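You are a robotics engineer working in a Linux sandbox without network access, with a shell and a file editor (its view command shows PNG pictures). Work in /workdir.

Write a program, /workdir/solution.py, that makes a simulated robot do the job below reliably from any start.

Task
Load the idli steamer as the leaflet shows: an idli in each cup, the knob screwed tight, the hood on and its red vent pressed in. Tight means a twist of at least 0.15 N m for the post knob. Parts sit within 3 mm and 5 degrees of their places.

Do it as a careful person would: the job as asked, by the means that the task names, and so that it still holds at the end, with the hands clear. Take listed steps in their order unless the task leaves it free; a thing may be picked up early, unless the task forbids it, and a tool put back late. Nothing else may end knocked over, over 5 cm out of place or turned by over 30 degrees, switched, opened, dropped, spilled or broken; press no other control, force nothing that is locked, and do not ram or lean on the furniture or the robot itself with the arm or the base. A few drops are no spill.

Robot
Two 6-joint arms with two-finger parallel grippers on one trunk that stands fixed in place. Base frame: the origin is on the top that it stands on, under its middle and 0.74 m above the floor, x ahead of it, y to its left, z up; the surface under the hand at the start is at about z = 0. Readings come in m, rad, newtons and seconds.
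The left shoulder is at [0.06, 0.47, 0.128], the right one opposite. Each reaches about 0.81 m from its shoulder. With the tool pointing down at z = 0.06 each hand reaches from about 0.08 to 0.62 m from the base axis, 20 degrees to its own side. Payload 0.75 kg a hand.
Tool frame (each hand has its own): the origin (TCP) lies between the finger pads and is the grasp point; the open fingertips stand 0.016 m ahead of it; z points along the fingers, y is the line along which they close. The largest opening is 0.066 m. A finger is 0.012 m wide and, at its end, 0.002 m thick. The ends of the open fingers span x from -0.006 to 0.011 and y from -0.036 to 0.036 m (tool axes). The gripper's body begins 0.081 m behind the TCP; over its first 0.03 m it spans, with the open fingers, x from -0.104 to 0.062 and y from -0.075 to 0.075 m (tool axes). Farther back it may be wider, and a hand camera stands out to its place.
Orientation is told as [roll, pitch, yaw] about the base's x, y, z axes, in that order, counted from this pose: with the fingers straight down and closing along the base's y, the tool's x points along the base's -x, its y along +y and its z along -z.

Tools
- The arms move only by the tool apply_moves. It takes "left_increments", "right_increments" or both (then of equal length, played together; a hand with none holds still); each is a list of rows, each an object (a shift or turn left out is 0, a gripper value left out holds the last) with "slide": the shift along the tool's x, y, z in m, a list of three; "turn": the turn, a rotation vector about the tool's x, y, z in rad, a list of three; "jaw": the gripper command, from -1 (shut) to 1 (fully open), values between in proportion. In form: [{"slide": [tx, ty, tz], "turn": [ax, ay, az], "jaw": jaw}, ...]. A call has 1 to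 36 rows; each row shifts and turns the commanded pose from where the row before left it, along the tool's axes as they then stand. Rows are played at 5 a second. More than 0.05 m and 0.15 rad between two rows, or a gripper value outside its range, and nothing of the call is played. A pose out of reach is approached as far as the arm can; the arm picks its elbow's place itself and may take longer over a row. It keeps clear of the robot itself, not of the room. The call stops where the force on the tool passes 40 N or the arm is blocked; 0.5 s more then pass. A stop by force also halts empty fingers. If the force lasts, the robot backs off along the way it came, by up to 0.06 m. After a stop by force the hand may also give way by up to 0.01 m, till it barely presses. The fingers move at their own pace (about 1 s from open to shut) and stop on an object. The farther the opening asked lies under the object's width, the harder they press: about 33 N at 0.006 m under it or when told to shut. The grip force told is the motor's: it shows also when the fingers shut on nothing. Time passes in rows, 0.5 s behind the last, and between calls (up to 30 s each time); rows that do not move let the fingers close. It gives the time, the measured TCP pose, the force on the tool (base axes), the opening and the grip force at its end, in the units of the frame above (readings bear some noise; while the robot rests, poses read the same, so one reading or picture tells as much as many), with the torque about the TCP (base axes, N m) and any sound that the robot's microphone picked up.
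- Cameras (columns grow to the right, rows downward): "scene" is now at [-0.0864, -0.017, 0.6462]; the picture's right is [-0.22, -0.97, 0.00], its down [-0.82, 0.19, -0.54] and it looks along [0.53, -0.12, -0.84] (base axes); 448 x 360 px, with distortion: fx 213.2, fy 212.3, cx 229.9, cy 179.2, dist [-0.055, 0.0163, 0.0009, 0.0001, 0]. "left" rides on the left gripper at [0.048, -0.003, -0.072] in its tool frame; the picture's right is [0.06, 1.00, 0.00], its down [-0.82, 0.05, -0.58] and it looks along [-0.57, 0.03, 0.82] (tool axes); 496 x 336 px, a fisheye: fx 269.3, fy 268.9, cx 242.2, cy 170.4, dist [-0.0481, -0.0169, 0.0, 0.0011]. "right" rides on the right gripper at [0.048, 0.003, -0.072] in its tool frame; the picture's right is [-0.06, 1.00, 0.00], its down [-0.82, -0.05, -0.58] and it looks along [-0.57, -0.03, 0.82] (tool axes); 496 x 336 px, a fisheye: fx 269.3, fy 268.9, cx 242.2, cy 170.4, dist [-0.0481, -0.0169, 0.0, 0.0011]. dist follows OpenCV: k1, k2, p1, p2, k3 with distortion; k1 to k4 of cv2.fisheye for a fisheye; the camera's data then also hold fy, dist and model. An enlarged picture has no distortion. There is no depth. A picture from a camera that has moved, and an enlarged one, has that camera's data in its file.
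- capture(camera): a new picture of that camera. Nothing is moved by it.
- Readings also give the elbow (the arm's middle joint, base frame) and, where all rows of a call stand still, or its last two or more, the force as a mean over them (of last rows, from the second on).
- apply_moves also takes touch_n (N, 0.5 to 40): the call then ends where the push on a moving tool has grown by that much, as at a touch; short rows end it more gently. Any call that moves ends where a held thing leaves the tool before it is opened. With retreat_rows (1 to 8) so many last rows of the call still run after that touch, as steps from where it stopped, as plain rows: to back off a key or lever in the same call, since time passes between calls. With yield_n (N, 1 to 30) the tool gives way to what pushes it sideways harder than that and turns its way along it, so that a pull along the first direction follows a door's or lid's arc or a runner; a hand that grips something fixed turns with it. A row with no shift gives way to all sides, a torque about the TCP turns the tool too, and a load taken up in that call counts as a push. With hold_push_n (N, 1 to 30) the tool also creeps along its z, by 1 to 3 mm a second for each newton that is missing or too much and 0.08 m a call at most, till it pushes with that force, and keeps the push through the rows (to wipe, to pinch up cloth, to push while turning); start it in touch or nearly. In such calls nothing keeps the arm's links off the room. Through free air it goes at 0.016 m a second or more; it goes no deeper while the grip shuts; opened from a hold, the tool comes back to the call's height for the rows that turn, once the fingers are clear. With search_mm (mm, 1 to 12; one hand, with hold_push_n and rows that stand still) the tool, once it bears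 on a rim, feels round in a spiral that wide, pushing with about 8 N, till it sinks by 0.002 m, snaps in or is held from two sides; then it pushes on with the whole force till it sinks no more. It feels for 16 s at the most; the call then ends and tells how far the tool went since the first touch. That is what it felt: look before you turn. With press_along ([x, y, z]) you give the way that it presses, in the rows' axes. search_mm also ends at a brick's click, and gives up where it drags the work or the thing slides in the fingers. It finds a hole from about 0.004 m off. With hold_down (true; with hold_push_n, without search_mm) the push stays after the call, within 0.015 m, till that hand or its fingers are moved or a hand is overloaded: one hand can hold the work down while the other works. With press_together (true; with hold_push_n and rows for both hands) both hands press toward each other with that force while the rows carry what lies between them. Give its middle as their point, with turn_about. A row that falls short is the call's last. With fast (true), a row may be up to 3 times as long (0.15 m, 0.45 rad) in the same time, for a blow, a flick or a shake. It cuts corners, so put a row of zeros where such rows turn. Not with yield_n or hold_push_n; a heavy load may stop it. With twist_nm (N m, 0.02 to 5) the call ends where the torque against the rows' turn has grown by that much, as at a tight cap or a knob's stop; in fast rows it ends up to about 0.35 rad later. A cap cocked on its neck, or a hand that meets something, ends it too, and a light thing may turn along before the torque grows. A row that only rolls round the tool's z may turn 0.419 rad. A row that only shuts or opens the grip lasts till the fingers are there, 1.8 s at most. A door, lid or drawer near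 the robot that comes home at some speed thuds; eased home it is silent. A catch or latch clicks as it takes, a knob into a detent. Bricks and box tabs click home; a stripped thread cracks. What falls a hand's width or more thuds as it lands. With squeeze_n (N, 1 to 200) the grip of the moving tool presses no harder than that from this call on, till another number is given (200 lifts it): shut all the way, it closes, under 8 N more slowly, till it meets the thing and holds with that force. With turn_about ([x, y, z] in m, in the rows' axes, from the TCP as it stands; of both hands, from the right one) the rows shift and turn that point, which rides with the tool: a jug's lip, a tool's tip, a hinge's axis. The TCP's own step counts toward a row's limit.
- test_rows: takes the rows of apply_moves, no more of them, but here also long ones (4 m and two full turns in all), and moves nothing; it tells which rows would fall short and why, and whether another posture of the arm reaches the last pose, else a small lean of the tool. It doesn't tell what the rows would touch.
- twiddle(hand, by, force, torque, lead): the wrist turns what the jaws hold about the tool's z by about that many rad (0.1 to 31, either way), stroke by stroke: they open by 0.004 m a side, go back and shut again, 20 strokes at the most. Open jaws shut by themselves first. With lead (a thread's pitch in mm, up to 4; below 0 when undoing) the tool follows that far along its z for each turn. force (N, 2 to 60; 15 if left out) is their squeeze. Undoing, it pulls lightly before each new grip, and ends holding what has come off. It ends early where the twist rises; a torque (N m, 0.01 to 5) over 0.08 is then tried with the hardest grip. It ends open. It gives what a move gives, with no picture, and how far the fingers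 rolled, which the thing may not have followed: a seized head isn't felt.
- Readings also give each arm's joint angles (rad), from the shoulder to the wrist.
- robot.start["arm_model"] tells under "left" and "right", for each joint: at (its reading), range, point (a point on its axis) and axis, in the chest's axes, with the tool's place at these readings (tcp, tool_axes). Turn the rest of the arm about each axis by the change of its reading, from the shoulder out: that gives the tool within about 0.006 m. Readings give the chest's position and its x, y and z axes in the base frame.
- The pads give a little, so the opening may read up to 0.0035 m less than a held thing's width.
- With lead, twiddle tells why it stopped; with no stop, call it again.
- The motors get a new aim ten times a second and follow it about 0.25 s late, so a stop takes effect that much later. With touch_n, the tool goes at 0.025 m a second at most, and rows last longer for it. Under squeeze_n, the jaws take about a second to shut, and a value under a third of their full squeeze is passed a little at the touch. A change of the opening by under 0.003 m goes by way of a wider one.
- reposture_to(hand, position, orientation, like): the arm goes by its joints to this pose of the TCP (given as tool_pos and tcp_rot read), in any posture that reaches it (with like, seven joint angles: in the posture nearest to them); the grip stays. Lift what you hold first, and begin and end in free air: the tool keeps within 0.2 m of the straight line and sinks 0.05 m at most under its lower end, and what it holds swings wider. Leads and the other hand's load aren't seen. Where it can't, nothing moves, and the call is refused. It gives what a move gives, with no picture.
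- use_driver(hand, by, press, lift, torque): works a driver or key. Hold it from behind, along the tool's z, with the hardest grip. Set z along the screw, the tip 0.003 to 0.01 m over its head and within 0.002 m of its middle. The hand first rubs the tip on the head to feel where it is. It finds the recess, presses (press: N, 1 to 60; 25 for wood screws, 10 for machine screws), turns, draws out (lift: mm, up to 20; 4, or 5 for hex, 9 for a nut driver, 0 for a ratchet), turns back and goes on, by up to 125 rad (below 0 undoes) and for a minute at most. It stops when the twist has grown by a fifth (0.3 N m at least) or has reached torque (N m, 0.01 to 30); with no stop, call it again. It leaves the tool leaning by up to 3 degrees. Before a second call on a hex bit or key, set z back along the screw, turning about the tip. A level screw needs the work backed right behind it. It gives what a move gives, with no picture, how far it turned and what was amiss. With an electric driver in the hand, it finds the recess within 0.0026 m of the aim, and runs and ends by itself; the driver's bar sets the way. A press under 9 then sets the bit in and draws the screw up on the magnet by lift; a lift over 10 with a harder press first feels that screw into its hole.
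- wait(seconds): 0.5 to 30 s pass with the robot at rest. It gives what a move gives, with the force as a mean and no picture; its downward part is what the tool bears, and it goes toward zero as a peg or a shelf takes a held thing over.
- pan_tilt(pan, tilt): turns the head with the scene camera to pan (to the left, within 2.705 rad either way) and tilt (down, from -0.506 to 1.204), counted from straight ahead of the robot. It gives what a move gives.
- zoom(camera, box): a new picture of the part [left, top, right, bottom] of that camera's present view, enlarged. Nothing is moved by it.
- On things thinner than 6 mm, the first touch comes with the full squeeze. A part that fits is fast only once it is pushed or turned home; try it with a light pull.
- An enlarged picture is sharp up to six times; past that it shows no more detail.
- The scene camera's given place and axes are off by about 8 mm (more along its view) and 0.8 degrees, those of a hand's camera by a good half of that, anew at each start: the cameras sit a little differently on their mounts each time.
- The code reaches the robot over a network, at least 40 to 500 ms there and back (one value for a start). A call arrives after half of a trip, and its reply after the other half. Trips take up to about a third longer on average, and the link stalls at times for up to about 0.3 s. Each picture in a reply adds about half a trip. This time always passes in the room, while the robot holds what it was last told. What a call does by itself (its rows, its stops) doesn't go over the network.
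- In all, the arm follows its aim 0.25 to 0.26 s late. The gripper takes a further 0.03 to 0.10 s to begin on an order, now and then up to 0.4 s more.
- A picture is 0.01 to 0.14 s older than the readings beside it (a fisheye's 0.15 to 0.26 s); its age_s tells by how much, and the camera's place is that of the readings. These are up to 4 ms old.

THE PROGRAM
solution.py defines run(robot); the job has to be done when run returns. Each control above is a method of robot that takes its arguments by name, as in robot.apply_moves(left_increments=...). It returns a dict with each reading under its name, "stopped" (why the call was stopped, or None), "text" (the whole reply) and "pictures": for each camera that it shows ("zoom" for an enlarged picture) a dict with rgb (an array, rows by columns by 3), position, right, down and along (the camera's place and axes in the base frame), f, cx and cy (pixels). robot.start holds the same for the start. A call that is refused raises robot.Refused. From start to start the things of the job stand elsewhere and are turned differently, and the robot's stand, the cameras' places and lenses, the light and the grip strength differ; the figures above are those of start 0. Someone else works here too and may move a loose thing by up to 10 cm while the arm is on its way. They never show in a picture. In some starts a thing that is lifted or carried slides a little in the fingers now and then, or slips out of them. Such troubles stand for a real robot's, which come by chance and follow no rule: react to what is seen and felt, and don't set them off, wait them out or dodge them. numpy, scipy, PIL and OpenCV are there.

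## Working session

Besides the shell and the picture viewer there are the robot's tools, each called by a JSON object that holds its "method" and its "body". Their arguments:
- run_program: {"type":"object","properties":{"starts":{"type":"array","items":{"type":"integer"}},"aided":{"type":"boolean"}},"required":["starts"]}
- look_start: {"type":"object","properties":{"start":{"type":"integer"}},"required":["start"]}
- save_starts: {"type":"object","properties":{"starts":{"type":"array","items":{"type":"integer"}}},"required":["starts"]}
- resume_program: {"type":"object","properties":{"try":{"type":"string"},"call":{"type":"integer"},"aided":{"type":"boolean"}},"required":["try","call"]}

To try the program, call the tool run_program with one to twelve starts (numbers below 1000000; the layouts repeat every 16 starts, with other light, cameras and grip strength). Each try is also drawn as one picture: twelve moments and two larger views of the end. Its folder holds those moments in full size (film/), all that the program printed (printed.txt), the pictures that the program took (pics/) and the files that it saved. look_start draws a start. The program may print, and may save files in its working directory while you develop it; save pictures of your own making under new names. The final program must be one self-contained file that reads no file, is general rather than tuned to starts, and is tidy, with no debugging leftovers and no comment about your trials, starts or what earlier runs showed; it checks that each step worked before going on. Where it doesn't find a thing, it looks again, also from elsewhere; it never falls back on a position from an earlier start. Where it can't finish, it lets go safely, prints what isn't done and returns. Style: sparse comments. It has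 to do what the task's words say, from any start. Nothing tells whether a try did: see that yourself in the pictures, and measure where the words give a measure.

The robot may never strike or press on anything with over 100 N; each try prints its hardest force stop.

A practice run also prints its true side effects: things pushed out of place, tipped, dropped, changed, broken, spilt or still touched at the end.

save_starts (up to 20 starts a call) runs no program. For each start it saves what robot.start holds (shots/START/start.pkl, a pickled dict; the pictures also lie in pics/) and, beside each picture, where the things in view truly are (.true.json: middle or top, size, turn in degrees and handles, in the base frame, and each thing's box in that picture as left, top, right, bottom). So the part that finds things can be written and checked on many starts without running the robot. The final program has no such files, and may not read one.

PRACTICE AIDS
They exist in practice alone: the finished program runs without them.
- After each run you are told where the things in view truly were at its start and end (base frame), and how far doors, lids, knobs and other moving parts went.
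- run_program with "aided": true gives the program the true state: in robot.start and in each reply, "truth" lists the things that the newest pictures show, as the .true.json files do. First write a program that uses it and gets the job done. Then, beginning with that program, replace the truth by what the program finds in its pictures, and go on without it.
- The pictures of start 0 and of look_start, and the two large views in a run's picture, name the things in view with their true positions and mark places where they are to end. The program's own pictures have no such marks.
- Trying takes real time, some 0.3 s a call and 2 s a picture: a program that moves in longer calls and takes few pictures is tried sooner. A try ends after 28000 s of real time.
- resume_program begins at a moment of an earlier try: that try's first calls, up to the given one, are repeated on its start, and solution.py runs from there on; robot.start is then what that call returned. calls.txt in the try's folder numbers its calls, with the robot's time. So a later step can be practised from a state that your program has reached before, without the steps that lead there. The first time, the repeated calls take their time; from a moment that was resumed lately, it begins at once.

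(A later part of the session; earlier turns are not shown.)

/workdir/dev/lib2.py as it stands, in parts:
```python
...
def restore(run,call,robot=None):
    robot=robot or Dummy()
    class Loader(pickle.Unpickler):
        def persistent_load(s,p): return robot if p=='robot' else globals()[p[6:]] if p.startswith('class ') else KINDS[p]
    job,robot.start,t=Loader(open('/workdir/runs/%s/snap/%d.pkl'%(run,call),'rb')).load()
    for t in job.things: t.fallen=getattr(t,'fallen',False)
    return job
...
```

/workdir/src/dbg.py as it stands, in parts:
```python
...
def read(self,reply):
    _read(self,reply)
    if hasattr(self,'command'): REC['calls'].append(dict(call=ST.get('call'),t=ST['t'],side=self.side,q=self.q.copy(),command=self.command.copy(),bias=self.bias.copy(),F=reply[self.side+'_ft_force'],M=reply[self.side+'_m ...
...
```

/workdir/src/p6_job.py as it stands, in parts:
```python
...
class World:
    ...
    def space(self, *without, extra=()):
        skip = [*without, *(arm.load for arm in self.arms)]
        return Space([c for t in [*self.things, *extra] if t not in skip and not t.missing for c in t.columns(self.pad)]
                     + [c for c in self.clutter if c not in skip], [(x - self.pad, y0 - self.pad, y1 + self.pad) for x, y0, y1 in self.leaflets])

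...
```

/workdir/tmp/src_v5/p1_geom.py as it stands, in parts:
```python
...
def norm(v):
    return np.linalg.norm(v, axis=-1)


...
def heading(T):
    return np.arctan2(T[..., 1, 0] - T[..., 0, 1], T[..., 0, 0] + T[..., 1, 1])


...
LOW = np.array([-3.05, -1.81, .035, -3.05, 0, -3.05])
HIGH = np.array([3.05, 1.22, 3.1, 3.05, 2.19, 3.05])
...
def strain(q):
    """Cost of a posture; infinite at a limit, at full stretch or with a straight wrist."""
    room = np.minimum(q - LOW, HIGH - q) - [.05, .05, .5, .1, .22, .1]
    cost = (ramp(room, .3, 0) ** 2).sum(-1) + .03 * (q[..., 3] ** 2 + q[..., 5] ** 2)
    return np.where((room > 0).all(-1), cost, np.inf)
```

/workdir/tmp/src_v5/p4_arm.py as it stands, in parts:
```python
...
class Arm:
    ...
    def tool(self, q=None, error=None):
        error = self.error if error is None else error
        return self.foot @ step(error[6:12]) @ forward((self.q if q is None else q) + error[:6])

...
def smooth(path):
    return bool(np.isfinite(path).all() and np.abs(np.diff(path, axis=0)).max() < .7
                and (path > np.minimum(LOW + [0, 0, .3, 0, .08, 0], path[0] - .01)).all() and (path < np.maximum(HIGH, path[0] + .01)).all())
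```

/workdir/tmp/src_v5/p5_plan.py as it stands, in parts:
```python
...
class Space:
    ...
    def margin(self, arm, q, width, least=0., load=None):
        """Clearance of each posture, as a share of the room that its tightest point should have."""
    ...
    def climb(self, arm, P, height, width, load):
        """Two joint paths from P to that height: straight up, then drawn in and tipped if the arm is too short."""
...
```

```bash
cd /workdir && cat src/p6_job.py
```

```text
# ------------------------------------------------- knowing where things are

class Thing:
    def __init__(self, kind, T):
        self.kind, self.T = kind, T
        self.aboard = self.home = kind is DISH      # it lies on the steamer; it sits there as it should
        self.missing = self.fallen = False
        self.failed, self.bearing = [], None

    @property
    def place(self):
        return self.T[:3, 3]

    def hull(self, pad=0.):
        hull = self.kind.hull
        if self.kind is MOULD:
            hull = np.vstack([hull * [1.09, 1.09, 1], hull * [.85, .85, 0], circle(24) * .0144 + [0, 0, HUB * MM]])
        return put(self.T, hull + pad * unit(hull * [1, 1, 0]))

    def columns(self, pad=0.):
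        if lean(self.T) > .3:
            X = self.hull()
            return [(*X.mean(0)[:2], norm(X - X.mean(0)).max() + pad, X[:, 2].max() + pad)]
        return [(*put(self.T, [x, y, top / 2])[:2], r + pad, self.T[2, 3] + top + pad) for x, y, r, top in self.kind.columns]


AREA = np.array([.27, -.13, 0]), np.array([.36, .51])
PARK = {'left': shift(.3, .42, .3) @ DOWN, 'right': shift(.3, -.47, .3) @ DOWN}
ARM_ERROR = np.r_[[.04] * 6, [.005] * 3, [.01] * 3, [.006] * 3, [.008] * 3]
HEAD_ERROR = np.r_[.008, .008, .012, [.014] * 3]
THIRD, PLAY = 2 * np.pi / 3, rad(8)
COUNT = {MOULD: 3, HOOD: 1, KNOB: 1, VENT: 1, CAKE: 9}
SMALL = CAKE, KNOB, VENT
ANYWHERE = (.03, .03, .03, .08, .08, .2)


class World:
    """The arms, the things on the table and the cameras' calibration."""

    def __init__(self, robot):
        self.robot = robot
        self.left, self.right = self.arms = Arm(robot, 'left'), Arm(robot, 'right')
        self.things, self.leaflets, self.sightings, self.marks = [], [], [], []
        self.head, self.head_error = None, np.zeros(6)
        self.clutter, self.phantoms, self.bare = [], [], np.zeros((0, 3))
        self.tiers, self.calibrated, self.pad = [], False, 0.

    def all(self, kind, aboard=None):
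        return [t for t in self.things if t.kind is kind and aboard in (None, t.aboard)]

    def one(self, kind):
        return next(iter(self.all(kind)), None)

    def space(self, *without, extra=()):
        skip = [*without, *(arm.load for arm in self.arms)]
        return Space([c for t in [*self.things, *extra] if t not in skip and not t.missing for c in t.columns(self.pad)]
                     + [c for c in self.clutter if c not in skip], [(x - self.pad, y0 - self.pad, y1 + self.pad) for x, y0, y1 in self.leaflets])

    def move_steamer(self, part, T):
        """Brings the part to T and the steamer with it; a mould may tilt and turn a little by itself."""
        yaw = wrap(heading(T) - heading(self.one(DISH).T), THIRD) if part.kind is MOULD else 0
        moved = shift(*put(T, part.kind.middle)) @ turn('z', yaw * (abs(yaw) > PLAY)) @ shift(*-put(part.T, part.kind.middle))
        own, floor = T @ inv(part.T), part.place[2] - .003
        for thing in self.things:
            if thing.aboard:
                carried = part.kind is MOULD and thing.kind in (MOULD, CAKE) and thing.place[2] > floor
                thing.T = (own if carried else moved) @ thing.T

    def go(self, arm, goal, speed=.16):
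        load = None
        if arm.load:
            load = put(arm.grip, np.vstack([circle(12 + int(r * 400)) * r + [x, y, -.008] for x, y, r, _ in arm.load.kind.columns]))
        legs = self.space().route(arm, goal, arm.width, load)
        if legs and not arm.follow(np.vstack([arm.paced(leg, speed) for leg in legs])):
            raise Trouble('the %s arm was stopped: %s' % (arm.side, arm.fault))

    def park(self, arm):
        if norm(arm.tool()[:3, 3] - PARK[arm.side][:3, 3]) > .06:
            lift, fold = .17 * (arm.tool()[2, 3] < .29), max(.75 - arm.q[2], 0)
            if not self.things and lift + fold:
                arm.follow(arm.paced(arm.q + np.outer([0, 1], [0, -lift - fold / 2, fold, 0, -fold / 2, 0]), .15))
            self.go(arm, PARK[arm.side])

    def overview(self):
        """The whole work area from the head, pieced together from enlarged pictures."""
        if self.head is None:
            self.robot.pan_tilt(pan=-.08, tilt=1.02)
            picture = self.robot.capture(camera='scene')['pictures']['scene']
            self.head = Cam(picture, stated_pose(picture))
        corners = np.array([AREA[0] + [*(AREA[1] * s), 0] for s in itertools.product((-1, 1), (-1, 1))] + [[.58, 0, .19]])
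        uv = np.clip(self.head.project(corners), 3, self.head.size - 3)
        edge = np.ptp(uv, axis=0) / (3, 2)
        zoom = 3.4
        whole = dict(f=self.head.f[0] * zoom, rgb=np.zeros((*((np.ptp(uv, axis=0)[::-1] + 24) * zoom).astype(int), 3), np.uint8))
        whole['cx'], whole['cy'] = (self.head.centre - uv.min(0) + 12) * zoom
        for cell in itertools.product(range(3), range(2)):
            low = uv.min(0) + edge * cell
            tile = self.robot.zoom(camera='scene', box=[int(v) for v in np.r_[low - 2, low + edge + 2]])['pictures']['zoom']
            k = whole['f'] / tile['f']
            warp = np.array([[k, 0, whole['cx'] - k * tile['cx']], [0, k, whole['cy'] - k * tile['cy']]])
            cv2.warpAffine(tile['rgb'], warp, whole['rgb'].shape[1::-1], whole['rgb'], cv2.INTER_LINEAR, cv2.BORDER_TRANSPARENT)
        return Cam(whole, self.head.pose @ step(self.head_error))

    def check_steamer(self):
        """Makes sure from the head that nobody has moved the steamer."""
        dish = self.one(DISH)
        picture = self.robot.zoom(camera='scene', box=self.head.box(dish.hull(.02)))['pictures']['zoom']
        score = likeness(Cam(picture, self.head.pose @ step(self.head_error)), DISH, grid(dish.place, .004, .004), .005).max()
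        if score < .2:
            raise Trouble('the steamer is not where it was')

    def find_leaflets(self, cam):
        """The leaflets stand behind the things, each on a long edge between table and paper."""
        x, y = np.arange(self.one(DISH).place[0] + .1, .75, .002), np.arange(-.66, .66, .004)
        rgb, seen = cam.read(cam.project(np.stack(np.broadcast_arrays(x[:, None], y, 0.), -1)))
        table = np.median(np.log(cam.read(cam.project(grid([.2, 0, 0], .15, .01)))[0] + 4), 0)
        colour = np.log(rgb + 4) - table
        pale = colour[..., 2] - colour[..., 0]
        paper = cv2.blur(ramp(pale, .1, .2) * ramp(colour[..., 1], -.1, .05) * seen, (5, 1))
        wood = cv2.blur(ramp(np.abs(pale), .16, .08) * seen, (5, 1))
        edge = np.roll(paper, -2, 0) * np.roll(wood, 4, 0)
        edge[:4] = edge[-8:] = 0
        self.leaflets = []
        for _ in range(2):
            row = cv2.blur(edge, (1, 3)).sum(1).argmax()
            on = cv2.blur(paper[row + 1:row + 6].max(0)[None], (9, 1))[0] > .5
            runs = [r for r in np.split(np.arange(len(y)), np.flatnonzero(np.diff(on)) + 1) if on[r[0]]]
            run = max(runs, key=lambda r: edge[row, r].sum(), default=[])
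            if edge[row, run].sum() > 10:
                self.leaflets.append((x[row], y[run[0]], y[run[-1]] if y[run[-1]] < .3 else .8))
                edge[:, max(run[0] - 5, 0):run[-1] + 5] = 0

    def vacant(self, places, radius, *without):
        """Whether something that wide can stand at each of the places."""
        free = np.ones(len(places), bool)
        for x, y, r, _ in self.space(*without).columns:
            free &= norm(places[:, :2] - [x, y]) > r - self.pad + radius
        for x, y0, y1 in self.leaflets:
            free &= (places[:, 0] < x - radius) | (places[:, 1] < y0 - .12) | (places[:, 1] > y1 + radius)
        return free

    def detect(self, cam, kind, middle, half, count):
        """Poses of up to count things of that kind that stand free on the table."""
        loose = [t for t in self.things if (kind is DISH if t.aboard else t.kind in (kind, *SMALL))] + self.clutter
        found, others = [], [(t.kind.shape, t.T) for t in self.things if t.kind in (DISH, MOULD) and t not in loose and not t.missing]
        radius = .7 * kind.columns[0, 2]
        for score, place in seek(cam, kind, middle, half, 2 * count + 1, lambda places: self.vacant(places, radius, *loose)):
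            T = mould_pose(cam, place) if kind is MOULD else shift(*place)
            prior = ANYWHERE if self.pad and kind in (DISH, MOULD) else (.01, .01, .004, .02, .02, .2)
            stack = [(MOULD.shape, T @ inv(self.one(DISH).T) @ t.T) for t in self.tiers if kind is DISH]
            fit = Fit([cam], kind.shape, T, [6, 4, 2] if kind in (DISH, MOULD) else [3, 2], prior, others + stack)
            worth = (score + fit.share) / 2
            if kind is HOOD:
                worth = (worth + Fit([cam], GLASS, fit.T, [6, 3, 2], (.004, .004, .004, .01, .01, 1), others).share) / 2
            elif kind in SMALL and cam.model is None:       # from the head, gleams on steel look much alike
                worth -= .18 + .1 * sum(norm(place - p) < .02 for p in self.phantoms)
            if score > .3 and worth > .42:
                found.append((worth, fit))
        return [fit for _, fit in sorted(found, key=lambda f: -f[0])[:count]]

    def find_steamer(self, cam):
        dish = self.one(DISH)
        for fit in self.detect(cam, DISH, *((dish.place * [1, 1, 0], .13) if dish else AREA), 1):
            T = shift(*fit.T[:2, 3])
            if dish is None:
                dish = Thing(DISH, T)
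                self.things.append(dish)
                self.note('head', np.zeros(6), dish, cam, fit)
            elif self.calibrated and norm(T[:2, 3] - dish.place[:2]) > .012:
                self.move_steamer(dish, T)
                for top in self.tiers[-1:]:
                    self.move_steamer(top, top.T @ turn('z', wrap(heading(mould_pose(cam, top.place)) - heading(top.T), THIRD)))
            dish.bearing = unit(put(inv(cam.pose), fit.T[:3, 3]))

    def survey(self):
        """Looks over the table from the head and brings the things on it up to date."""
        for arm in self.arms:
            self.park(arm)
        cam, self.clutter = self.overview(), []
        self.find_steamer(cam)
        for kind in COUNT:
            if kind is HOOD and not self.leaflets and self.one(DISH):
                self.find_leaflets(cam)
            if kind is KNOB:
                self.mask(cam)
            wanted = COUNT[kind] - len(self.all(kind, aboard=True))
            for thing, fit in self.match(kind, cam, self.detect(cam, kind, *AREA, wanted + 1) if wanted else []):
                thing.bearing = unit(put(inv(cam.pose), fit.T[:3, 3]))
                if kind is MOULD and self.pad:
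                    self.note('head', np.zeros(6), thing, cam, fit)
        self.map_table(cam)

    def map_table(self, cam):
        """Finds how much bare table lies round each place, and the small things that are no parts."""
        pitch = .003
        places = grid(*AREA, pitch)
        places = places.reshape(-1, len(np.unique(places[:, 0])), 3)
        light = np.log(cam.read(cam.project(places))[0] + 4)
        hue, shade = np.diff(light), light.mean(-1)
        odd = norm(cv2.blur(hue - np.median(hue[norm(places - [.2, 0, 0]) < .2], 0), (3, 3))) > .1
        odd |= np.abs(shade - cv2.GaussianBlur(shade, (0, 0), 2)) > .13
        odd = cv2.morphologyEx(odd.astype(np.uint8), cv2.MORPH_OPEN, np.ones((2, 2)))
        room = cv2.distanceTransform(1 - odd, cv2.DIST_L2, 5) * pitch
        self.bare = np.dstack([places[..., :2], room])[::7, ::7].reshape(-1, 3)
        count, blobs = cv2.connectedComponents(odd)
        for X in (places[blobs == i] for i in range(1, count)):
            middle, radius = X.mean(0), norm(X - X.mean(0)).max()
            if len(X) > 40 and radius < .04 and self.vacant(middle[None], .018)[0]:
                self.clutter.append((*middle[:2], radius, .022))

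    def mask(self, cam):
        """Blanks out the steamer and the hood's knob."""
        for thing in [t for t in self.things if t.aboard or t.kind is HOOD and not t.missing]:
            cam.cover(thing.hull())
            if thing.kind is DISH:
                cam.cover(put(thing.T, np.vstack([circle(8) * .006, circle(8) * .004 + [0, 0, STUD_TOP * MM]])), 0)

    def match(self, kind, cam, fits):
        """Hands each pose found to the thing known there, else to a missing or a new one, else to one whose place is empty."""
        free, pairs = [t for t in self.all(kind, aboard=False) if all(t is not arm.load for arm in self.arms)], []

        def claim(thing, fit):
            way = norm(thing.place - fit.T[:3, 3])
            if thing.missing or way < .025:
                return way + thing.missing
            return way + (3 if cam.read(cam.project(thing.hull(.005)))[1].all() else np.inf)

        for fit in sorted(fits, key=lambda fit: min([claim(t, fit) for t in free] + [1])):
            thing = min(free, key=lambda t: claim(t, fit), default=None)
            cost = claim(thing, fit) if thing else np.inf
            if cost > 3 and len(self.all(kind)) < COUNT[kind]:
                thing = Thing(kind, fit.T)
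                self.things.append(thing)
            elif cost < 3.13:
                free.remove(thing)
            else:
                continue
            self.clutter = [c for c in self.clutter if norm(fit.T[:2, 3] - c[:2]) > .025]
            thing.fallen |= thing.missing
            thing.T, thing.missing = shift(*fit.T[:2, 3], 0) @ turn('z', heading(fit.T)), False
            pairs.append((thing, fit))
        return pairs

    def note(self, who, q, thing, cam, fit):
        """Keeps a sighting of the dish or a mould on the table for the calibration."""
        if thing not in self.marks:
            self.marks.append(thing)
        spread = 2 * inv(fit.information + np.eye(6)) + np.diag(np.square([4e-4] * 3 + [.002] * 3))
        self.sightings.append((who, q, self.marks.index(thing), inv(fit.T) @ cam.pose, np.linalg.cholesky(inv(spread)).T))

    def solve(self):
        """Finds the errors of both arms and of the head that best explain the sightings."""
        who, q, mark, seen, root = map(np.array, zip(*self.sightings))
        start = np.array([[*t.place[:2], heading(t.T)] for t in self.marks]).ravel()

        def residuals(x):
            eyes, marks = np.tile(self.head.pose @ step(x[36:42]), (len(who), 1, 1)), x[42:].reshape(-1, 3)
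            poses = (shift(marks[:, 0], marks[:, 1]) @ turn('z', marks[:, 2]))[mark]
            for arm, error in zip(self.arms, (x[:18], x[18:36])):
                own, fingers = who == arm.side, (who == arm.side) & (mark < 0)
                eyes[own] = arm.tool(q[own], error) @ arm.lens(error)
                poses[fingers] = arm.tool(q[fingers], error)
            r = (root @ gap(seen @ inv(eyes) @ poses)[..., None]).ravel()
            return np.r_[r / (1 + (r / 2.5) ** 2) ** .25, x[:42] / np.r_[ARM_ERROR, ARM_ERROR, HEAD_ERROR], (x[42:] - start) / .1]

        result = least_squares(residuals, np.r_[self.left.error, self.right.error, self.head_error, start], x_scale=.01, max_nfev=15)
        self.left.error, self.right.error, self.head_error = np.split(result.x[:42], [18, 36])
        for thing, (x, y, yaw) in zip(self.marks, result.x[42:].reshape(-1, 3)):
            thing.T = shift(x, y) @ turn('z', yaw)
        return result.fun[:6 * len(who)].reshape(-1, 6)

    def view(self, arm, point, yaw, tilt, near=.2):
        """Brings the hand's camera as near to the point as is safe, from a side counted from the arm's own."""
        toward = point - arm.foot[:3, 3]
        reach = np.arange(near, .42, .02)
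        poses = (shift(*point) @ hand(np.arctan2(toward[1], toward[0]) + rad(yaw), rad(tilt))
                 @ shift(-.048 + .276 * reach, 0, .072 - .961 * reach))
        space, stay = self.space(), np.stack([poses, poses], 1)
        good = np.flatnonzero(np.maximum(space.cost(arm, stay, OPEN), space.cost(arm, stay, 0)) < 2)
        if len(good):
            self.go(arm, poses[good[0]])
        return len(good) > 0

    def find_fingers(self, arm, cams):
        """Where the fingers are in the hand's pictures tells how its camera sits."""
        shape, lens = fingers_shape(arm.width), arm.lens()
        for cam in cams:
            cam.pose, cam.blind = lens, Cam(self.robot.start['pictures'][arm.side], lens).blind
        X, _, out, _ = shape.outline(lens[:3, 3])
        moves = np.array(list(itertools.product(np.arange(-14, 15, 1.), repeat=3)))[::3, None] * MM
        dark = cv2.GaussianBlur(np.mean([tint(cam.rgb, 'dark') for cam in cams], 0) ** 2, (0, 0), 1.5)
        inner, outer = (dark[tuple(np.clip(cams[0].project(X[::3] + out[::3] * side + moves), 0, cams[0].size - 1).astype(int).T[::-1])]
                        for side in (-.0012, .0012))
        fit = Fit(cams, shape, shift(*moves[(inner - outer).sum(0).argmax(), 0]), [6, 4, 3, 2, 2], [.004] * 3 + [.006] * 3)
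        if fit.share > .4:
            spread = 8 * inv(fit.information + np.eye(6)) + np.diag(np.square([1e-4] * 3 + [.004] * 3))
            self.sightings.append((arm.side, np.zeros(6), -1, inv(fit.T) @ lens, np.linalg.cholesky(inv(spread)).T))
        return fit

    def study(self, arm, cam, first):
        """Fits the dish and the moulds in one picture of a hand and updates the calibration."""
        for thing in sorted(self.marks, key=lambda t: t is not first):
            cam.pose = arm.tool() @ arm.lens()
            if cam.read(cam.project(thing.hull()))[1].mean() < .45 or norm(thing.place - cam.pose[:3, 3]) > .45:
                continue
            guess = thing.T
            if sum(s[0] == arm.side for s in self.sightings) < 6:
                found = seek(cam, thing.kind, thing.place, .06 if thing is first else .03)
                guess = shift(*found[0][1] - thing.place) @ guess if found else guess
            others = [(t.kind.shape, t.T) for t in self.marks if t is not thing]
            fit = Fit([cam], thing.kind.shape, guess, [9, 7, 5, 4, 3, 2, 2], ANYWHERE, others)
            if fit.share > .6 and fit.count > 40:
                self.note(arm.side, arm.q, thing, cam, fit)
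                if thing is first:
                    self.solve()

    def find_post(self):
        """Finds how the three-sided post is turned, from close views of its top."""
        arm, dish, neck = self.right, self.one(DISH), shift(0, 0, .135)
        yaws, scores, prior = rad(np.arange(0, 120, 2)), [], [.003] * 5 + [.001]
        for yaw, tilt in ((0, 5), (-40, 20), (0, 40), (40, 20), (-20, 35), (20, 35)):
            if len(scores) < 4 and self.view(arm, dish.place + neck[:3, 3], yaw, tilt, .13):
                cam = arm.picture(put(shift(*dish.place) @ neck, .025 * np.vstack([np.eye(3), -np.eye(3)])))
                rough = Fit([cam], POST, shift(*dish.place), [30, 20, 12, 8], prior, pivot=neck).T
                fits = [Fit([cam], POST, rough @ turn('z', a - heading(rough)), [12, 6, 3], prior, pivot=neck) for a in yaws]
                if max(fit.share for fit in fits) > .6:
                    scores.append([sharpness(cam, POST, fit.T) for fit in fits])
        if len(scores) < 2:
            raise Trouble('the post was not seen well enough')
        score = np.sum(scores, 0)
        near = score.argmax() + np.arange(-2, 3)
        weight = score.take(near, mode='wrap') - score.take(near, mode='wrap').min()
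        dish.T = shift(*dish.place) @ turn('z', wrap(np.average(near, weights=weight) * yaws[1], THIRD))

    def tour(self, arm, views):
        cams = []
        for thing, yaw, tilt in views:
            self.pad = .02 if sum(s[0] == arm.side for s in self.sightings) > 2 else .04
            if self.view(arm, thing.place + [0, 0, .025], yaw, tilt):
                cams.append(arm.picture())
                self.study(arm, cams[-1], thing)
        if sum(s[0] == arm.side for s in self.sightings) < 4:
            raise Trouble('the %s hand saw too little to check its camera' % arm.side)
        self.find_fingers(arm, cams)
        self.solve()
        self.park(arm)

    def calibrate(self):
        """Both hands look at the dish and the moulds from several sides."""
        for arm in self.arms:
            self.park(arm)
        self.things, self.sightings, self.marks, self.pad = [], [], [], .02
        self.survey()
        if len(self.marks) < 4:
            raise Trouble('the dish and the three moulds were not all found')
        dish = self.one(DISH)
        near, middle, far = sorted(self.all(MOULD), key=lambda t: norm(t.place - SHOULDER['right']))
        self.tour(self.left, ((far, 0, 20), (middle, 45, 0), (middle, -35, 35), (near, 30, 35), (near, -40, 5)))
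        self.tour(self.right, ((near, -30, 35), (middle, 0, 35), (near, 35, 10), (dish, 40, 30), (dish, 0, 0),
                               (dish, -60, 10), (dish, -25, 40), (dish, 110, -15)))
        known, self.pad = [(t.T, t.bearing) for t in self.marks], 0.
        self.survey()
        if any(norm(t.bearing - bearing) > .007 for t, (_, bearing) in zip(self.marks, known)):
            raise Trouble('something was moved while the cameras were checked')
        for thing, (T, _) in zip(self.marks, known):
            thing.T = T
        self.calibrated = True
```

```bash
cd /workdir && cat src/dbg.py | head -135; cat dev/lg; cat dev/lib2.py; cat dev/x34.py
```

```text
# ==== dev instrumentation (not in the final file)
import time, traceback, functools, os
LOG=open('dbg.txt','w'); ST=dict(t=0,depth=0,n=0,truth=[],job=None,t0=time.time())
np.set_printoptions(linewidth=220,suppress=True,precision=1)
def log(*a): print('%6.1f'%ST['t'],' '*ST['depth'],*a,file=LOG,flush=True)
def show(cam,fits=(),g=.75):
    im=(255*(np.clip(cam.rgb[...,::-1],0,255)/255.)**g).astype(np.uint8)
    for f in fits:
        for c,X,n,goal,w,rim in f.marks:
            if c is not cam: continue
            uv=cam.project(put(f.T,X))
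            for u,r,k in zip(uv,((uv-goal)*n).sum(1),w):
                cv2.circle(im,tuple(int(x) for x in u*8),9,(255,0,255) if k==0 else (255,255,0) if abs(r)<1.5 else (0,0,255),-1,cv2.LINE_AA,3)
    return im
import pickle
REC=dict(calls=[],fits=[],truth=[])
_read=Arm.read
def read(self,reply):
    _read(self,reply)
    if hasattr(self,'command'): REC['calls'].append(dict(call=ST.get('call'),t=ST['t'],side=self.side,q=self.q.copy(),command=self.command.copy(),bias=self.bias.copy(),F=reply[self.side+'_ft_force'],M=reply[self.side+'_moment'],width=self.width,load=self.load and self.load.kind.name,who=[f.name for f in traceback.extract_stack() if f.name!='g'][-7:-1]))
Arm.read=read
_picture=Arm.picture
def picture(self,points=None):
    cam=_picture(self,points); cam.meta=dict(call=ST.get('call'),last=ST.get('last'),side=self.side,tool=self.tool(),width=self.width,pose=cam.pose); return cam
Arm.picture=picture
_fit=Fit.__init__
def fit_init(self,cams,shape,T,*a,**k):
    _fit(self,cams,shape,T,*a,**k)
    import sys
    who=sys._getframe(1).f_code.co_name
    fr=sys._getframe(1)
    while who in ('<listcomp>','<genexpr>','best_of','fitted'): fr=fr.f_back; who=fr.f_code.co_name
    if who in ('toppled','detect','study','find_post','find_fingers') or ST.get('quiet'): return
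    ST['n']+=1; name='f%03d_%s'%(ST['n'],who.strip('<>'))
    os.makedirs('fits',exist_ok=True); cv2.imwrite('fits/%s.jpg'%name,show(cams[0],[self]))
    d=gap(inv(T)@self.T)
    REC['fits'].append(dict(name=name,meta=getattr(cams[0],'meta',None),kind=([x.name for x in (DISH,MOULD,CAKE,KNOB,VENT,HOOD) if x.shape is shape]+['post'])[0],guess=T,T=self.T,share=self.share))
    log(name,shape.colour,'share %.2f/%.2f n %d'%(self.share,self.strength,self.count),'at',self.T[:3,3]*1000,'moved',(self.T-T)[:3,3]*1000,'lean %.1f turned %.1f'%(np.degrees(lean(self.T)),np.degrees(d[5])))
Fit.__init__=fit_init
def name_of(a):
    return a.kind.name+str((a.place*1000).round()) if isinstance(a,Thing) else a.side if isinstance(a,Arm) else str((a[:3,3]*1000).round(1)) if getattr(a,'shape',0)==(4,4) else ''
def traced(cls,name,after=None):
    f=getattr(cls,name)
    @functools.wraps(f)
    def g(self,*a,**k):
        if after is None: log('>',name,*[name_of(x) for x in a])
        ST['depth']+=1
        try: r=f(self,*a,**k)
        except Trouble as e:
            if not getattr(e,'seen',0): log('!! TROUBLE',e); e.seen=1
            raise
        finally: ST['depth']-=1
        if after: log(name,after(self,r,*a,**k))
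        return r
    setattr(cls,name,g)
def force(arm): return 'F %s w %.1f'%(np.array(arm.reply[arm.side+'_ft_force']),arm.width*1000)
def off(arm,T): return 'off %s %s'%((arm.tool()@arm.grip-T)[:3,3]*1000,np.degrees(gap(arm.tool()@arm.grip@inv(T))[3:]))
def pose(T): return 'at %s yaw %.0f tilt %.0f'%(T[:3,3]*1000,np.degrees(np.arctan2(-T[0,1],T[1,1])),np.degrees(np.arctan2(-T[2,0],-T[2,2])))
for n in [n for c in (Job,Hands) for n in vars(c) if n in 'stack_mould fill_cup check_tier set_knob screw_knob put_hood press_vent recover take relay set_down inspect thread put_aside push search_mould stand_up draw_steamer'.split()]+['calibrate','survey']: traced(Job,n)
traced(Job,'aim',lambda s,r,arm,T,*a,**k: off(arm,T)+' '+force(arm))
traced(Job,'lower',lambda s,r,arm,T,*a,**k: 'to %.1f '%(T[2,3]*1000)+off(arm,T)+' '+force(arm))
traced(Job,'go',lambda s,r,arm,T,*a,**k: arm.side+' '+pose(T)+' off %s'%((arm.tool()-T)[:3,3]*1000))
traced(Job,'look_at_load',lambda s,r,arm,*a,**k: 'slid %.1f middle in tool %s rot %s '%(r*1000,put(arm.grip,arm.load.kind.middle)*1000,np.degrees(np.arctan2(arm.grip[:2,2],-arm.grip[2,2])))+force(arm))
def tr(*names): return str([(t['centre'],t['yaw'])+((t['tilt'],) if t['tilt'] else ()) for n in names for t in ST['truth'] if t['name']==n])
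def wrist(a): return 'q6 %.2f Mz %.2f '%(a.q[5],a.reply[a.side+'_moment'][2])+force(a)+' tcp %s '%(a.tool()[:3,3]*1000)+tr('steamer dish','post knob')
traced(Arm,'press',lambda s,r,*a,**k: '%s '%a+wrist(s))
traced(Arm,'roll',lambda s,r,*a,**k: wrist(s))
traced(Job,'toppled',lambda s,r,t: '%s lean %.0f az %.0f at %s '%(r,np.degrees(lean(t.T)),np.degrees(np.arctan2(t.T[1,2],t.T[0,2])),put(t.T,t.kind.middle)*1000)+tr('post knob' if t.kind is KNOB else 'steam vent'))
def rel():
    d=[t for t in ST['truth'] if t['name']=='steamer dish']
    return d and str([((t['yaw']-d[0]['yaw']+60)%120-60,t['tilt']) for t in sorted(ST['truth'],key=lambda t:t['centre'][2]) if t['name']=='idli mould' and t['centre'][2]>.03])
_inspect=Job.inspect
def inspect(self):
    r=_inspect(self); d=self.one(DISH)
    log('  steamer',d.place*1000,'yaw %.1f'%np.degrees(wrap(heading(d.T)-np.pi/2,THIRD)),'top askew',[round(float(np.degrees(wrap(heading(t.T)-heading(d.T),THIRD))),1) for t in self.tiers[-1:]],'true',tr('steamer dish'),rel()); return r
Job.inspect=inspect
_detect=Job.detect
def detect(self,cam,kind,middle,half,count):
    r=_detect(self,cam,kind,middle,half,count)
    if kind is DISH or len(r)<count-1: log('  detect',kind.name,len(r),'of',count,[(f.T[:2,3]*1000,round(f.share,2)) for f in r[:1]])
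    return r
Job.detect=detect
KINDS={k.name:k for k in (DISH,MOULD,CAKE,KNOB,VENT,HOOD)}
class Saver(pickle.Pickler):
    def persistent_id(s,o): return o.name if isinstance(o,Kind) else 'robot' if isinstance(o,Spy) else 'class '+o.__name__ if isinstance(o,type) and o in (Job,Arm,Thing,Cam) else None
def snapshot(job):
    n=ST.get('call',0); os.makedirs('snap',exist_ok=True); log('snapshot',n)
    Saver(open('snap/%d.pkl'%n,'wb')).dump((job,job.robot.start,ST['t']))
def restore(robot,run,call):
    class Loader(pickle.Unpickler):
        def persistent_load(s,p): return robot if p=='robot' else globals()[p[6:]] if p.startswith('class ') else KINDS[p]
    job,robot.start,ST['t']=Loader(open('/workdir/runs/%s/snap/%d.pkl'%(run,call),'rb')).load(); ST['call']=call
    for t in job.things: t.fallen=getattr(t,'fallen',False)
    return job
_attempt=Job.attempt
def attempt(self,action,*a):
    snapshot(self)
    def loud():
        try: action(*a)
        except Trouble: raise
        except Exception: log('!! EXC',traceback.format_exc()); raise
    loud.__name__=action.__name__
    return _attempt(self,loud)
Job.attempt=attempt
class Spy:
    def __init__(s,r): s.r=r; s.start=r.start; s.Refused=r.Refused
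    def __getattr__(s,name):
        f=getattr(s.r,name)
        def g(**k):
            r=f(**k); ST['t']=r.get('time_s',ST['t'])
            if r.get('truth'): ST['truth']=r['truth']
            extra=[l for l in r['text'].split('\n') if not l.startswith(('left_','right_','time_s','chest','head pan'))] if name not in('capture','zoom','pan_tilt') else []
            extra=[l for l in extra if not l.startswith('Played')]
            ST['call']=ST.get('call',0)+1; ST['last']=name
            extra=[l for l in extra if l.strip() and not l.startswith(('stopped: no','truth')) and 'joints allow' not in l]
            if extra or r.get('stopped'): log('  ##',name,r.get('stopped'),'|'.join(extra)[:300])
            if r.get('truth'): REC['truth'].append((ST['call'],r['truth']))
            return r
        return g
_run=run
def run(robot):
    try: DEV(Spy(robot))
    except Exception: log(traceback.format_exc()); print('EXC',traceback.format_exc()[-300:])
    try: log('TRUTH',tr('steamer dish','idli mould','idli','post knob','steamer hood','steam vent'))
    except Exception: pass
    pickle.dump(REC,open('rec.pkl','wb'))
    log('end; real %.0f s'%(time.time()-ST['t0']))
DEV=_run
#!/bin/bash
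# lg run start pattern [lines]
awk -v p="$3" '$0~p{f=1} f' /workdir/runs/$1_start$2/dbg.txt | grep -v -E "f[0-9]*_look_at_load|> (release|bring|thread|inspect)|None [a-z]* joints allow[^|]*$" | cut -c1-${5:-170} | head -${4:-40}
import sys,pickle,time,glob,json,os; sys.path[:0]=['/workdir','/workdir/dev']
exec(''.join(open(f).read() for f in sorted(glob.glob('/workdir/src/p[1-9]*.py'))))
from view import mont
np.set_printoptions(linewidth=200,suppress=True,precision=2)
KINDS={k.name:k for k in (DISH,MOULD,CAKE,KNOB,VENT,HOOD)}
class Dummy:
    class Refused(Exception): pass
def restore(run,call,robot=None):
    robot=robot or Dummy()
    class Loader(pickle.Unpickler):
        def persistent_load(s,p): return robot if p=='robot' else globals()[p[6:]] if p.startswith('class ') else KINDS[p]
    job,robot.start,t=Loader(open('/workdir/runs/%s/snap/%d.pkl'%(run,call),'rb')).load()
    for t in job.things: t.fallen=getattr(t,'fallen',False)
    return job
def rec(run): return pickle.load(open('/workdir/runs/%s/rec.pkl'%run,'rb'))
def pic_of(run,call):
    calls=[int(l.split()[0]) for l in open('/workdir/runs/%s/calls.txt'%run) if l.split()[-1] in('capture','zoom')]
    pics=[p for p in sorted(glob.glob('/workdir/runs/%s/pics/*.png'%run)) if '/000_' not in p]
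    p=pics[calls.index(call)-len(calls)]
    pic=json.load(open(p[:-4]+'.json')); pic['rgb']=cv2.imread(p)[...,::-1]
    return pic
def load_cam(run,meta):
    cam=Cam(pic_of(run,meta['call']),meta['pose'])
    for finger in finger_hulls(meta['width']): cam.cover(put(meta['tool'],finger))
    return cam
def show(cam,fits=(),up=1,g=.75,blind=True):
    im=(255*(np.clip(cam.rgb[...,::-1],0,255)/255.)**g).astype(np.uint8)
    if blind: im[cv2.morphologyEx(cam.blind,cv2.MORPH_GRADIENT,np.ones((2,2),np.uint8))>0]=(0,200,255)
    im=cv2.resize(im,None,fx=up,fy=up,interpolation=cv2.INTER_CUBIC)
    for f in fits:
        for c,X,n,goal,w,rim in f.marks:
            if c is not cam: continue
            uv=cam.project(put(f.T,X))
            for u,r,k in zip(uv,((uv-goal)*n).sum(1),w):
                cv2.circle(im,tuple(int(x) for x in ((u+.5)*up-.5)*8),8,(255,0,255) if k==0 else (255,255,0) if abs(r)<1.2 else (0,0,255),-1,cv2.LINE_AA,3)
    return im
def truth_at(R,call,name):
    out=None
    for c,tr in R['truth']:
        if c>call: break
        now=[t for t in tr if t['name']==name]
        if now: out=now
    return out
class Replay:
    """Hands out the pictures of a run from a call on."""
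    class Refused(Exception): pass
    def __init__(s,run,call):
        s.run=run; s.calls=[int(l.split()[0]) for l in open('/workdir/runs/%s/calls.txt'%run) if l.split()[-1] in('capture','zoom') and int(l.split()[0])>=call]
    def zoom(s,**k): return dict(pictures=dict(zoom=pic_of(s.run,s.calls.pop(0))))
def overviews(run):
    L=[l.split() for l in open('/workdir/runs/%s/calls.txt'%run)]; z=[l[-1]=='zoom' for l in L]
    return [int(L[i][0]) for i in range(1,len(L)-5) if all(z[i:i+6]) and not z[i-1]]

BLIND=set(); _det=Job.detect
Job.detect=lambda self,cam,kind,*a: [] if kind in BLIND and cam.model is None else _det(self,cam,kind,*a)
def steps(job,n):
    for _ in range(n):
        if not job.attempt(job.remaining()[0]): any(job.attempt(job.recover) for _ in range(4))
        log('STATE',len(job.remaining()),[(t['centre'],t['tilt']) for t in ST['truth'] if t['name']=='idli' and t['centre'][2]>.02])
def DEV(robot):
    job=restore(robot,'023_start139',118); arm=job.right
    for kind,name in ((VENT,'steam vent'),(KNOB,'post knob')):
        BLIND.add(kind); job.things.remove(job.one(kind))
        job.attempt(lambda: job.find(kind)); BLIND.clear()
        log('FOUND',job.one(kind) and job.one(kind).place*1000,tr(name))
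    job.survey()
    for off,h in ((.014,.03),(.02,.02)):
        idli=min(job.find(CAKE),key=lambda t:norm(t.place-[.25,-.4,0])); job.take(arm,idli,np.arange(0,11,5),0)
        cup=[c for c in job.cups() if all(norm(t.place-c[:3,3])>.02 for t in job.seated(CAKE))][0]
        way=np.cross([0,0,1],unit(cup[:3,3]-job.tiers[-1].place))
        job.bring(arm,shift(*off*way)@up(h,cup),.0); job.release(arm); idli.missing=True
        job.recover(); log('DROPPED',[(t['centre'],t['tilt']) for t in ST['truth'] if t['name']=='idli' and t['centre'][2]>.02])
        n=len(job.remaining())
        for _ in range(4):
            if len(job.remaining())==n: steps(job,1)
    steps(job,2)
```

```bash
cd /workdir && cut -c1-200 runs/028_start201/dbg.txt | head -90; ls runs/028_start201 runs/028_start201/snap
```

```text
   0.0  snapshot 0
   0.0  > calibrate
   6.3   go left at [300. 420. 300.] yaw -0 tilt -0 off [-3.1  3.7 -1.3]
   9.0   go right at [ 300. -470.  300.] yaw -0 tilt -0 off [-0.3  0.  -0.6]
   9.0   > survey
  10.4      detect dish 1 of 1 [(array([ 325. , -105.5]), np.float64(0.89))]
  19.6   go left at [377.3 256.1 135.5] yaw -34 tilt 20 off [-4.4 -5.2  1.3]
  23.9   go left at [247.9 217.7 145.2] yaw -7 tilt -0 off [ 1.3  0.1 -1.4]
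  30.2   go left at [251.8 293.2 119.3] yaw -87 tilt 35 off [-0.6 -1.1  0.8]
  36.8   go left at [174.6 107.2 119.3] yaw -37 tilt 35 off [-0.7 -1.4  2.8]
  42.8   go left at [241.   79.8 144.1] yaw -107 tilt 5 off [-0.1 -0.7  0.1]
  49.5   go left at [300. 420. 300.] yaw -0 tilt -0 off [ 0.1  1.4 -2.5]
  54.8   go right at [180.   12.4 119.3] yaw 42 tilt 35 off [-0.6 -1.3 -4.1]
  54.8    !! TROUBLE no clear way for the right arm
  54.8  snapshot 24
  54.8  > recover
  59.4  snapshot 26
  59.4  > calibrate
  59.4    !! TROUBLE no clear way for the right arm
  59.4  snapshot 26
  59.4  > recover
  62.4  snapshot 28
  62.4  > calibrate
  62.4    !! TROUBLE no clear way for the right arm
  62.4  snapshot 28
  62.4  > recover
  65.3  snapshot 30
  65.3  > calibrate
  65.3    !! TROUBLE no clear way for the right arm
  65.3  snapshot 30
  65.3  > recover
  68.2  snapshot 32
  68.2  > calibrate
  68.2    !! TROUBLE no clear way for the right arm
  68.2  snapshot 32
  68.2  > recover
  71.1  snapshot 34
  71.1  > calibrate
  71.1    !! TROUBLE no clear way for the right arm
  71.1  snapshot 34
  71.1  > recover
  74.0  snapshot 36
  74.0  > calibrate
  74.0    !! TROUBLE no clear way for the right arm
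  74.0  snapshot 36
  74.0  > recover
  77.1  snapshot 38
  77.1  snapshot 38
  77.1   !! TROUBLE no clear way for the right arm
  77.1  TRUTH [([0.325, -0.11, 0.079], -90.0), ([0.304, 0.092, 0.021], -91.0), ([0.25, 0.217, 0.021], -55.0), ([0.415, 0.227, 0.021], -110.0), ([0.394, -0.265, 0.016], -46.0, 2), ([0.29, -0.25, 0.015]
  77.1  end; real 70 s
runs/028_start201:
calls.txt
dbg.txt
film
film.png
pics
printed.txt
rec.pkl
snap
solution.py

runs/028_start201/snap:
0.pkl
24.pkl
26.pkl
28.pkl
30.pkl
32.pkl
34.pkl
36.pkl
38.pkl
```

```bash
cd /workdir && cat > dev/k1.py <<'E'
exec(open('/workdir/dev/lib2.py').read())
job=restore('028_start201',24); arm=job.right
print('pad',job.pad,'err',arm.error*1000)
print('tool',arm.tool()[:3,3],arm.q)
for t in job.things: print(t.kind.name,t.place*1000,np.degrees(heading(t.T)))
print([(s[0],s[2]) for s in job.sightings])
sp=job.space()
print('margin',sp.margin(arm,arm.q[None],arm.width,.015))
for h in (.12,.2,.3,.4):
    a,b=sp.climb(arm,arm.tool(),h,arm.width,None)
    print(h,smooth(a),smooth(b),a[0],a[-1],strain(a))
print(LOW,HIGH)
E
python3 dev/k1.py; grep -n "def strain" -A14 src/p1_geom.py
```

```text
pad 0.04 err [ 93.9  -41.57  70.96   2.62  48.43  16.97  -5.24  -6.17   0.44   2.65  -4.21   5.87  -1.49  -3.83 -10.93  -2.43  -1.8   -0.28]
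tool [ 0.13 -0.01  0.11] [ 1.49  0.26  1.73 -0.6   0.79  1.11]
dish [337.32 -98.53   0.  ] 10.15946654299904
mould [243.98  69.77   0.  ] 1.0408767940425017
mould [261.23 229.74   0.  ] 35.94196514684045
mould [425.57 237.56   0.  ] -19.02468795334361
hood [453.09  52.83   0.  ] 3.351747345137534
knob [73.52 30.01  0.  ] -9.44754823420283
vent [ 455.22 -217.3     0.  ] -6.303923524644946
idli [ 103.63 -145.78    0.  ] 0.9583487445239781
idli [ 389.41 -259.03    0.  ] 0.407571632806014
idli [  88.17 -298.1     0.  ] -0.09214879720299886
idli [ 459.43 -417.1     0.  ] 1.2585833857283915
idli [ 285.85 -244.23    0.  ] 0.7889028744311186
idli [ 359.7  -340.61    0.  ] -0.09955151579629655
idli [ 310.84 -406.8     0.  ] 0.2569658600616029
idli [ 282.23 -338.21    0.  ] 0.4807617056246267
idli [ 193.21 -428.2     0.  ] -0.10435205324647055
[('head', 0), ('head', 1), ('head', 2), ('head', 3), ('left', 3), ('left', 2), ('left', 1), ('left', 3), ('left', 2), ('left', 1), ('left', 3), ('left', 1), ('left', 0), ('left', 3), ('left', 1), ('left', 0), ('left', -1), ('right', 1)]
margin [-0.47]
126:def strain(q):
127-    """Cost of a posture; infinite at a limit, at full stretch or with a straight wrist."""
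128-    room = np.minimum(q - LOW, HIGH - q) - [.05, .05, .5, .1, .22, .1]
129-    cost = (ramp(room, .3, 0) ** 2).sum(-1) + .03 * (q[..., 3] ** 2 + q[..., 5] ** 2)
130-    return np.where((room > 0).all(-1), cost, np.inf)
131-Traceback (most recent call last):
  File "/workdir/dev/k1.py", line 11, in <module>
    print(h,smooth(a),smooth(b),a[0],a[-1],strain(a))
                      ~~~~~~^^^
  File "<string>", line 644, in smooth
    return umr_maximum(a, axis, None, out, keepdims, initial, where)
ValueError: zero-size array to reduction operation maximum which has no identity
```

```bash
cd /workdir && cat > dev/k2.py <<'E'
exec(open('/workdir/dev/lib2.py').read())
for d in sorted(glob.glob('/workdir/runs/02[2-8]_start*')):
    run=d.split('/')[-1]
    snaps=sorted(int(os.path.basename(p)[:-4]) for p in glob.glob(d+'/snap/*.pkl'))
    if len(snaps)<8: continue
    try: job=restore(run,snaps[-1])
    except Exception as e: continue
    if not job.calibrated: continue
    out=[]
    for arm in job.arms:
        qs=np.array([s[1] for s in job.sightings if s[0]==arm.side and s[2]>=0])
        d_=(arm.tool(qs)-arm.tool(qs,np.zeros(18)))[:,:3,3]*1000
        out.append('%s max %.0f mean %s'%(arm.side,norm(d_).max(),d_.mean(0).round()))
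    print(run,*out,(job.right.error[:6]*1000).round())
E
python3 dev/k2.py | tail -32
```

```text
022_start116 left max 14 mean [-1. -7.  0.] right max 24 mean [  5. -13.  -3.] [-28.   9.   9.  58.  36.  57.]
022_start117 left max 5 mean [-2. -0. -1.] right max 13 mean [-0. -5. -3.] [-19.  10.   3.  69.  11.  18.]
022_start119 left max 9 mean [ 1.  5. -0.] right max 11 mean [-3.  7.  2.] [ 18. -10.  -8. -39.  -7.  16.]
022_start130 left max 3 mean [-0. -1. -1.] right max 4 mean [-1.  2.  2.] [ -1.  -9.   2.   5. -15.  47.]
022_start131 left max 7 mean [ 1.  3. -1.] right max 6 mean [-0. -2. -2.] [-6.  9. -3. 21. 16. -6.]
022_start135 left max 7 mean [-0.  3. -0.] right max 10 mean [-4.  5.  2.] [ 20. -13.  -0. -39. -11.  16.]
022_start138 left max 7 mean [-0. -2. -2.] right max 5 mean [ 1. -0. -1.] [-15.   5. -12.  36.  14.  25.]
022_start139 left max 15 mean [-2.  6. -6.] right max 6 mean [-4.  1. -0.] [ 8.  3. -3. -7. 13. 20.]
025_start139 left max 15 mean [-2.  6. -6.] right max 6 mean [-4.  1. -0.] [ 8.  3. -3. -7. 13. 20.]
028_start200 left max 16 mean [ 5.  9. -5.] right max 11 mean [-2.  8.  1.] [ -1.   9. -10.  45. -28.  10.]
028_start202 left max 6 mean [-0. -2. -2.] right max 6 mean [ 1.  1. -1.] [-13.   8. -10.  38.   9.  26.]
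028_start203 left max 15 mean [ 0.  6. -6.] right max 6 mean [-4.  1. -1.] [ 7. -4. -2. -8. 14. 19.]
028_start204 left max 7 mean [-1. -4.  1.] right max 12 mean [-3.  6.  1.] [ 12.  -3.   1. -42. -32.  25.]
028_start205 left max 5 mean [-3. -1. -1.] right max 16 mean [  1. -11.  -4.] [ -9.   2.  -2.   4.  59. -36.]
028_start206 left max 8 mean [ 1. -2.  3.] right max 6 mean [1. 2. 2.] [-10.  -6.  -1.  21. -12. -48.]
028_start207 left max 6 mean [-0.  2. -2.] right max 10 mean [-2.  5.  1.] [ 17.  -0. -11. -51.   6. -64.]
```

```bash
cd /workdir && dev/lg 028 206 "stack_mould" 75 190 | tail -52
```

```text
 148.1    aim off [0.3 0.3 0.3] [-0.1  0.  -0.3] F [-0.4 -0.2 -3. ] w 27.0
 150.3    lower to 144.6 off [0.4 0.8 3.6] [ 0.2 -0.3 -0.1] F [0.6 0.3 2. ] w 27.0
 155.1   lower to 17.8 off [1.6 1.9 4.2] [ 0.2 -0.4 -0.2] F [ 0.1 -0.5  1.5] w 27.0
 158.7   f017_sight orange share 0.96/0.95 n 182 at [ 330.3 -107.2   20.5] moved [1.8 1.5 0.7] lean 0.1 turned -0.0
 158.7  snapshot 89
 158.7  > fill_cup
 158.7   > draw_steamer
 158.7   > take right idli[ 468. -157.    0.]  
 164.9    go right at [ 459.6 -163.9   75.4] yaw 41 tilt 10 off [-1.1  0.5  2.7]
 164.9    f018_sight white share 0.46/0.46 n 87 at [ 468.  -157.6    0.4] moved [ 0.3 -0.8  0.4] lean 1.1 turned 0.0
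 164.9    f019_sight white share 0.46/0.46 n 87 at [ 468.  -157.6    0.4] moved [-6.7 -0.8  0.4] lean 1.2 turned 0.0
 164.9    f020_sight white share 0.46/0.46 n 87 at [ 468.  -157.6    0.4] moved [-1.8 -7.4  0.4] lean 1.2 turned 0.0
 164.9    f021_sight white share 0.46/0.46 n 87 at [ 468.  -157.6    0.4] moved [ 6.  -4.9  0.4] lean 1.1 turned 0.0
 164.9    f022_sight white share 0.46/0.46 n 87 at [ 468.  -157.7    0.5] moved [5.9 3.3 0.5] lean 1.1 turned 0.0
 164.9    f023_sight white share 0.46/0.46 n 87 at [ 468.  -157.6    0.5] moved [-1.9  5.9  0.5] lean 1.1 turned 0.0
 164.9    !! TROUBLE the idli is not where it was
 164.9  snapshot 91
 164.9  > recover
 168.1   > survey
 172.3    go right at [ 300. -470.  300.] yaw -0 tilt -0 off [0.  3.6 1.9]
 172.3      detect dish 1 of 1 [(array([ 331.6, -107.7]), np.float64(0.89))]
 172.3  snapshot 100
 172.3  > fill_cup
 172.3   > draw_steamer
 172.3   > take right idli[ 468. -157.    0.]  
 181.2    go right at [ 457.1 -154.8   75.4] yaw -11 tilt 10 off [ 0.8 -1.2 -3.6]
 181.2    f024_sight white share 0.52/0.52 n 86 at [ 467.5 -156.5   -0.1] moved [-0.2  0.3 -0.1] lean 0.9 turned -0.0
 181.2    f025_sight white share 0.52/0.52 n 86 at [ 467.5 -156.5   -0.1] moved [-7.2  0.4 -0.1] lean 1.0 turned -0.0
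 181.2    f026_sight white share 0.52/0.52 n 86 at [ 467.5 -156.5   -0.1] moved [-2.4 -6.3 -0.1] lean 1.0 turned -0.0
 181.2    f027_sight white share 0.52/0.52 n 86 at [ 467.5 -156.5   -0.1] moved [ 5.5 -3.8 -0.1] lean 0.9 turned -0.0
 181.2    f028_sight white share 0.52/0.52 n 86 at [ 467.5 -156.5   -0.1] moved [ 5.5  4.5 -0.1] lean 0.9 turned -0.0
 181.2    f029_sight white share 0.52/0.52 n 86 at [ 467.5 -156.5   -0.1] moved [-2.4  7.  -0.1] lean 0.9 turned -0.0
 181.2    f030_sight white share 0.53/0.53 n 87 at [ 467.6 -156.5   -0.2] moved [ 0.1 -0.1 -0.1] lean 1.4 turned 0.0
 181.2    !! TROUBLE the idli is not where it was
 181.2  snapshot 102
 181.2  > recover
 183.5   > survey
 187.7    go right at [ 300. -470.  300.] yaw -0 tilt -0 off [-1.9  1.3  0.5]
 187.7      detect dish 1 of 1 [(array([ 331.7, -107.7]), np.float64(0.91))]
 187.7  snapshot 111
 187.7  > fill_cup
 187.7   > draw_steamer
 187.7   > take right idli[ 468. -157.    0.]  
 198.6    go right at [ 476.3 -163.6   75.4] yaw 141 tilt 10 off [ 1.1 -1.  -0.9]
 198.6    f031_sight white share 0.40/0.40 n 88 at [ 467.2 -157.9    0.1] moved [-0.7 -1.   0.1] lean 0.5 turned -0.0
 198.6    f032_sight white share 0.40/0.40 n 88 at [ 467.3 -157.9    0.2] moved [-7.6 -1.   0.2] lean 0.4 turned -0.0
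 198.6    f033_sight white share 0.40/0.40 n 87 at [ 467.2 -157.8    0.1] moved [-2.9 -7.6  0.1] lean 0.5 turned -0.0
 198.6    f034_sight white share 0.40/0.40 n 87 at [ 467.2 -157.8    0. ] moved [ 5. -5.  0.] lean 0.6 turned -0.0
 198.6    f035_sight white share 0.40/0.40 n 88 at [ 467.2 -157.9    0.1] moved [5.  3.1 0.1] lean 0.5 turned -0.0
 198.6    f036_sight white share 0.39/0.39 n 87 at [ 467.3 -157.9    0.2] moved [-2.8  5.6  0.2] lean 0.3 turned -0.0
 198.6    !! TROUBLE the idli is not where it was
 198.6  snapshot 113
```

```bash
cd /workdir && python3 view.py 3 520 1 runs/028_start206/fits/f018_sight.jpg runs/028_start206/fits/f024_sight.jpg runs/028_start206/fits/f031_sight.jpg && tail -2 runs/028_start206/dbg.txt | cut -c1-900
```

```text
 263.3  TRUTH [([0.327, -0.109, 0.079], -89.0), ([0.321, -0.108, 0.041], -90.0), ([0.25, 0.217, 0.021], -55.0), ([0.427, 0.228, 0.021], -97.0), ([0.202, -0.468, 0.015], -6.0, 1), ([0.121, -0.354, 0.011], 63.0), ([0.088, -0.194, 0.011], -157.0), ([0.226, -0.262, 0.015], 121.0, 1), ([0.452, -0.478, 0.011], -170.0), ([0.464, -0.158, 0.011], 87.0), ([0.342, -0.348, 0.015], -27.0), ([0.31, -0.466, 0.015], 85.0), ([0.47, -0.3, 0.011], 73.0), ([0.086, -0.078, 0.011], 77.0), ([0.46, 0.05, 0.088], -90.0), ([0.191, -0.078, 0.012], -13.0)]
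 263.3  end; real 301 s
```

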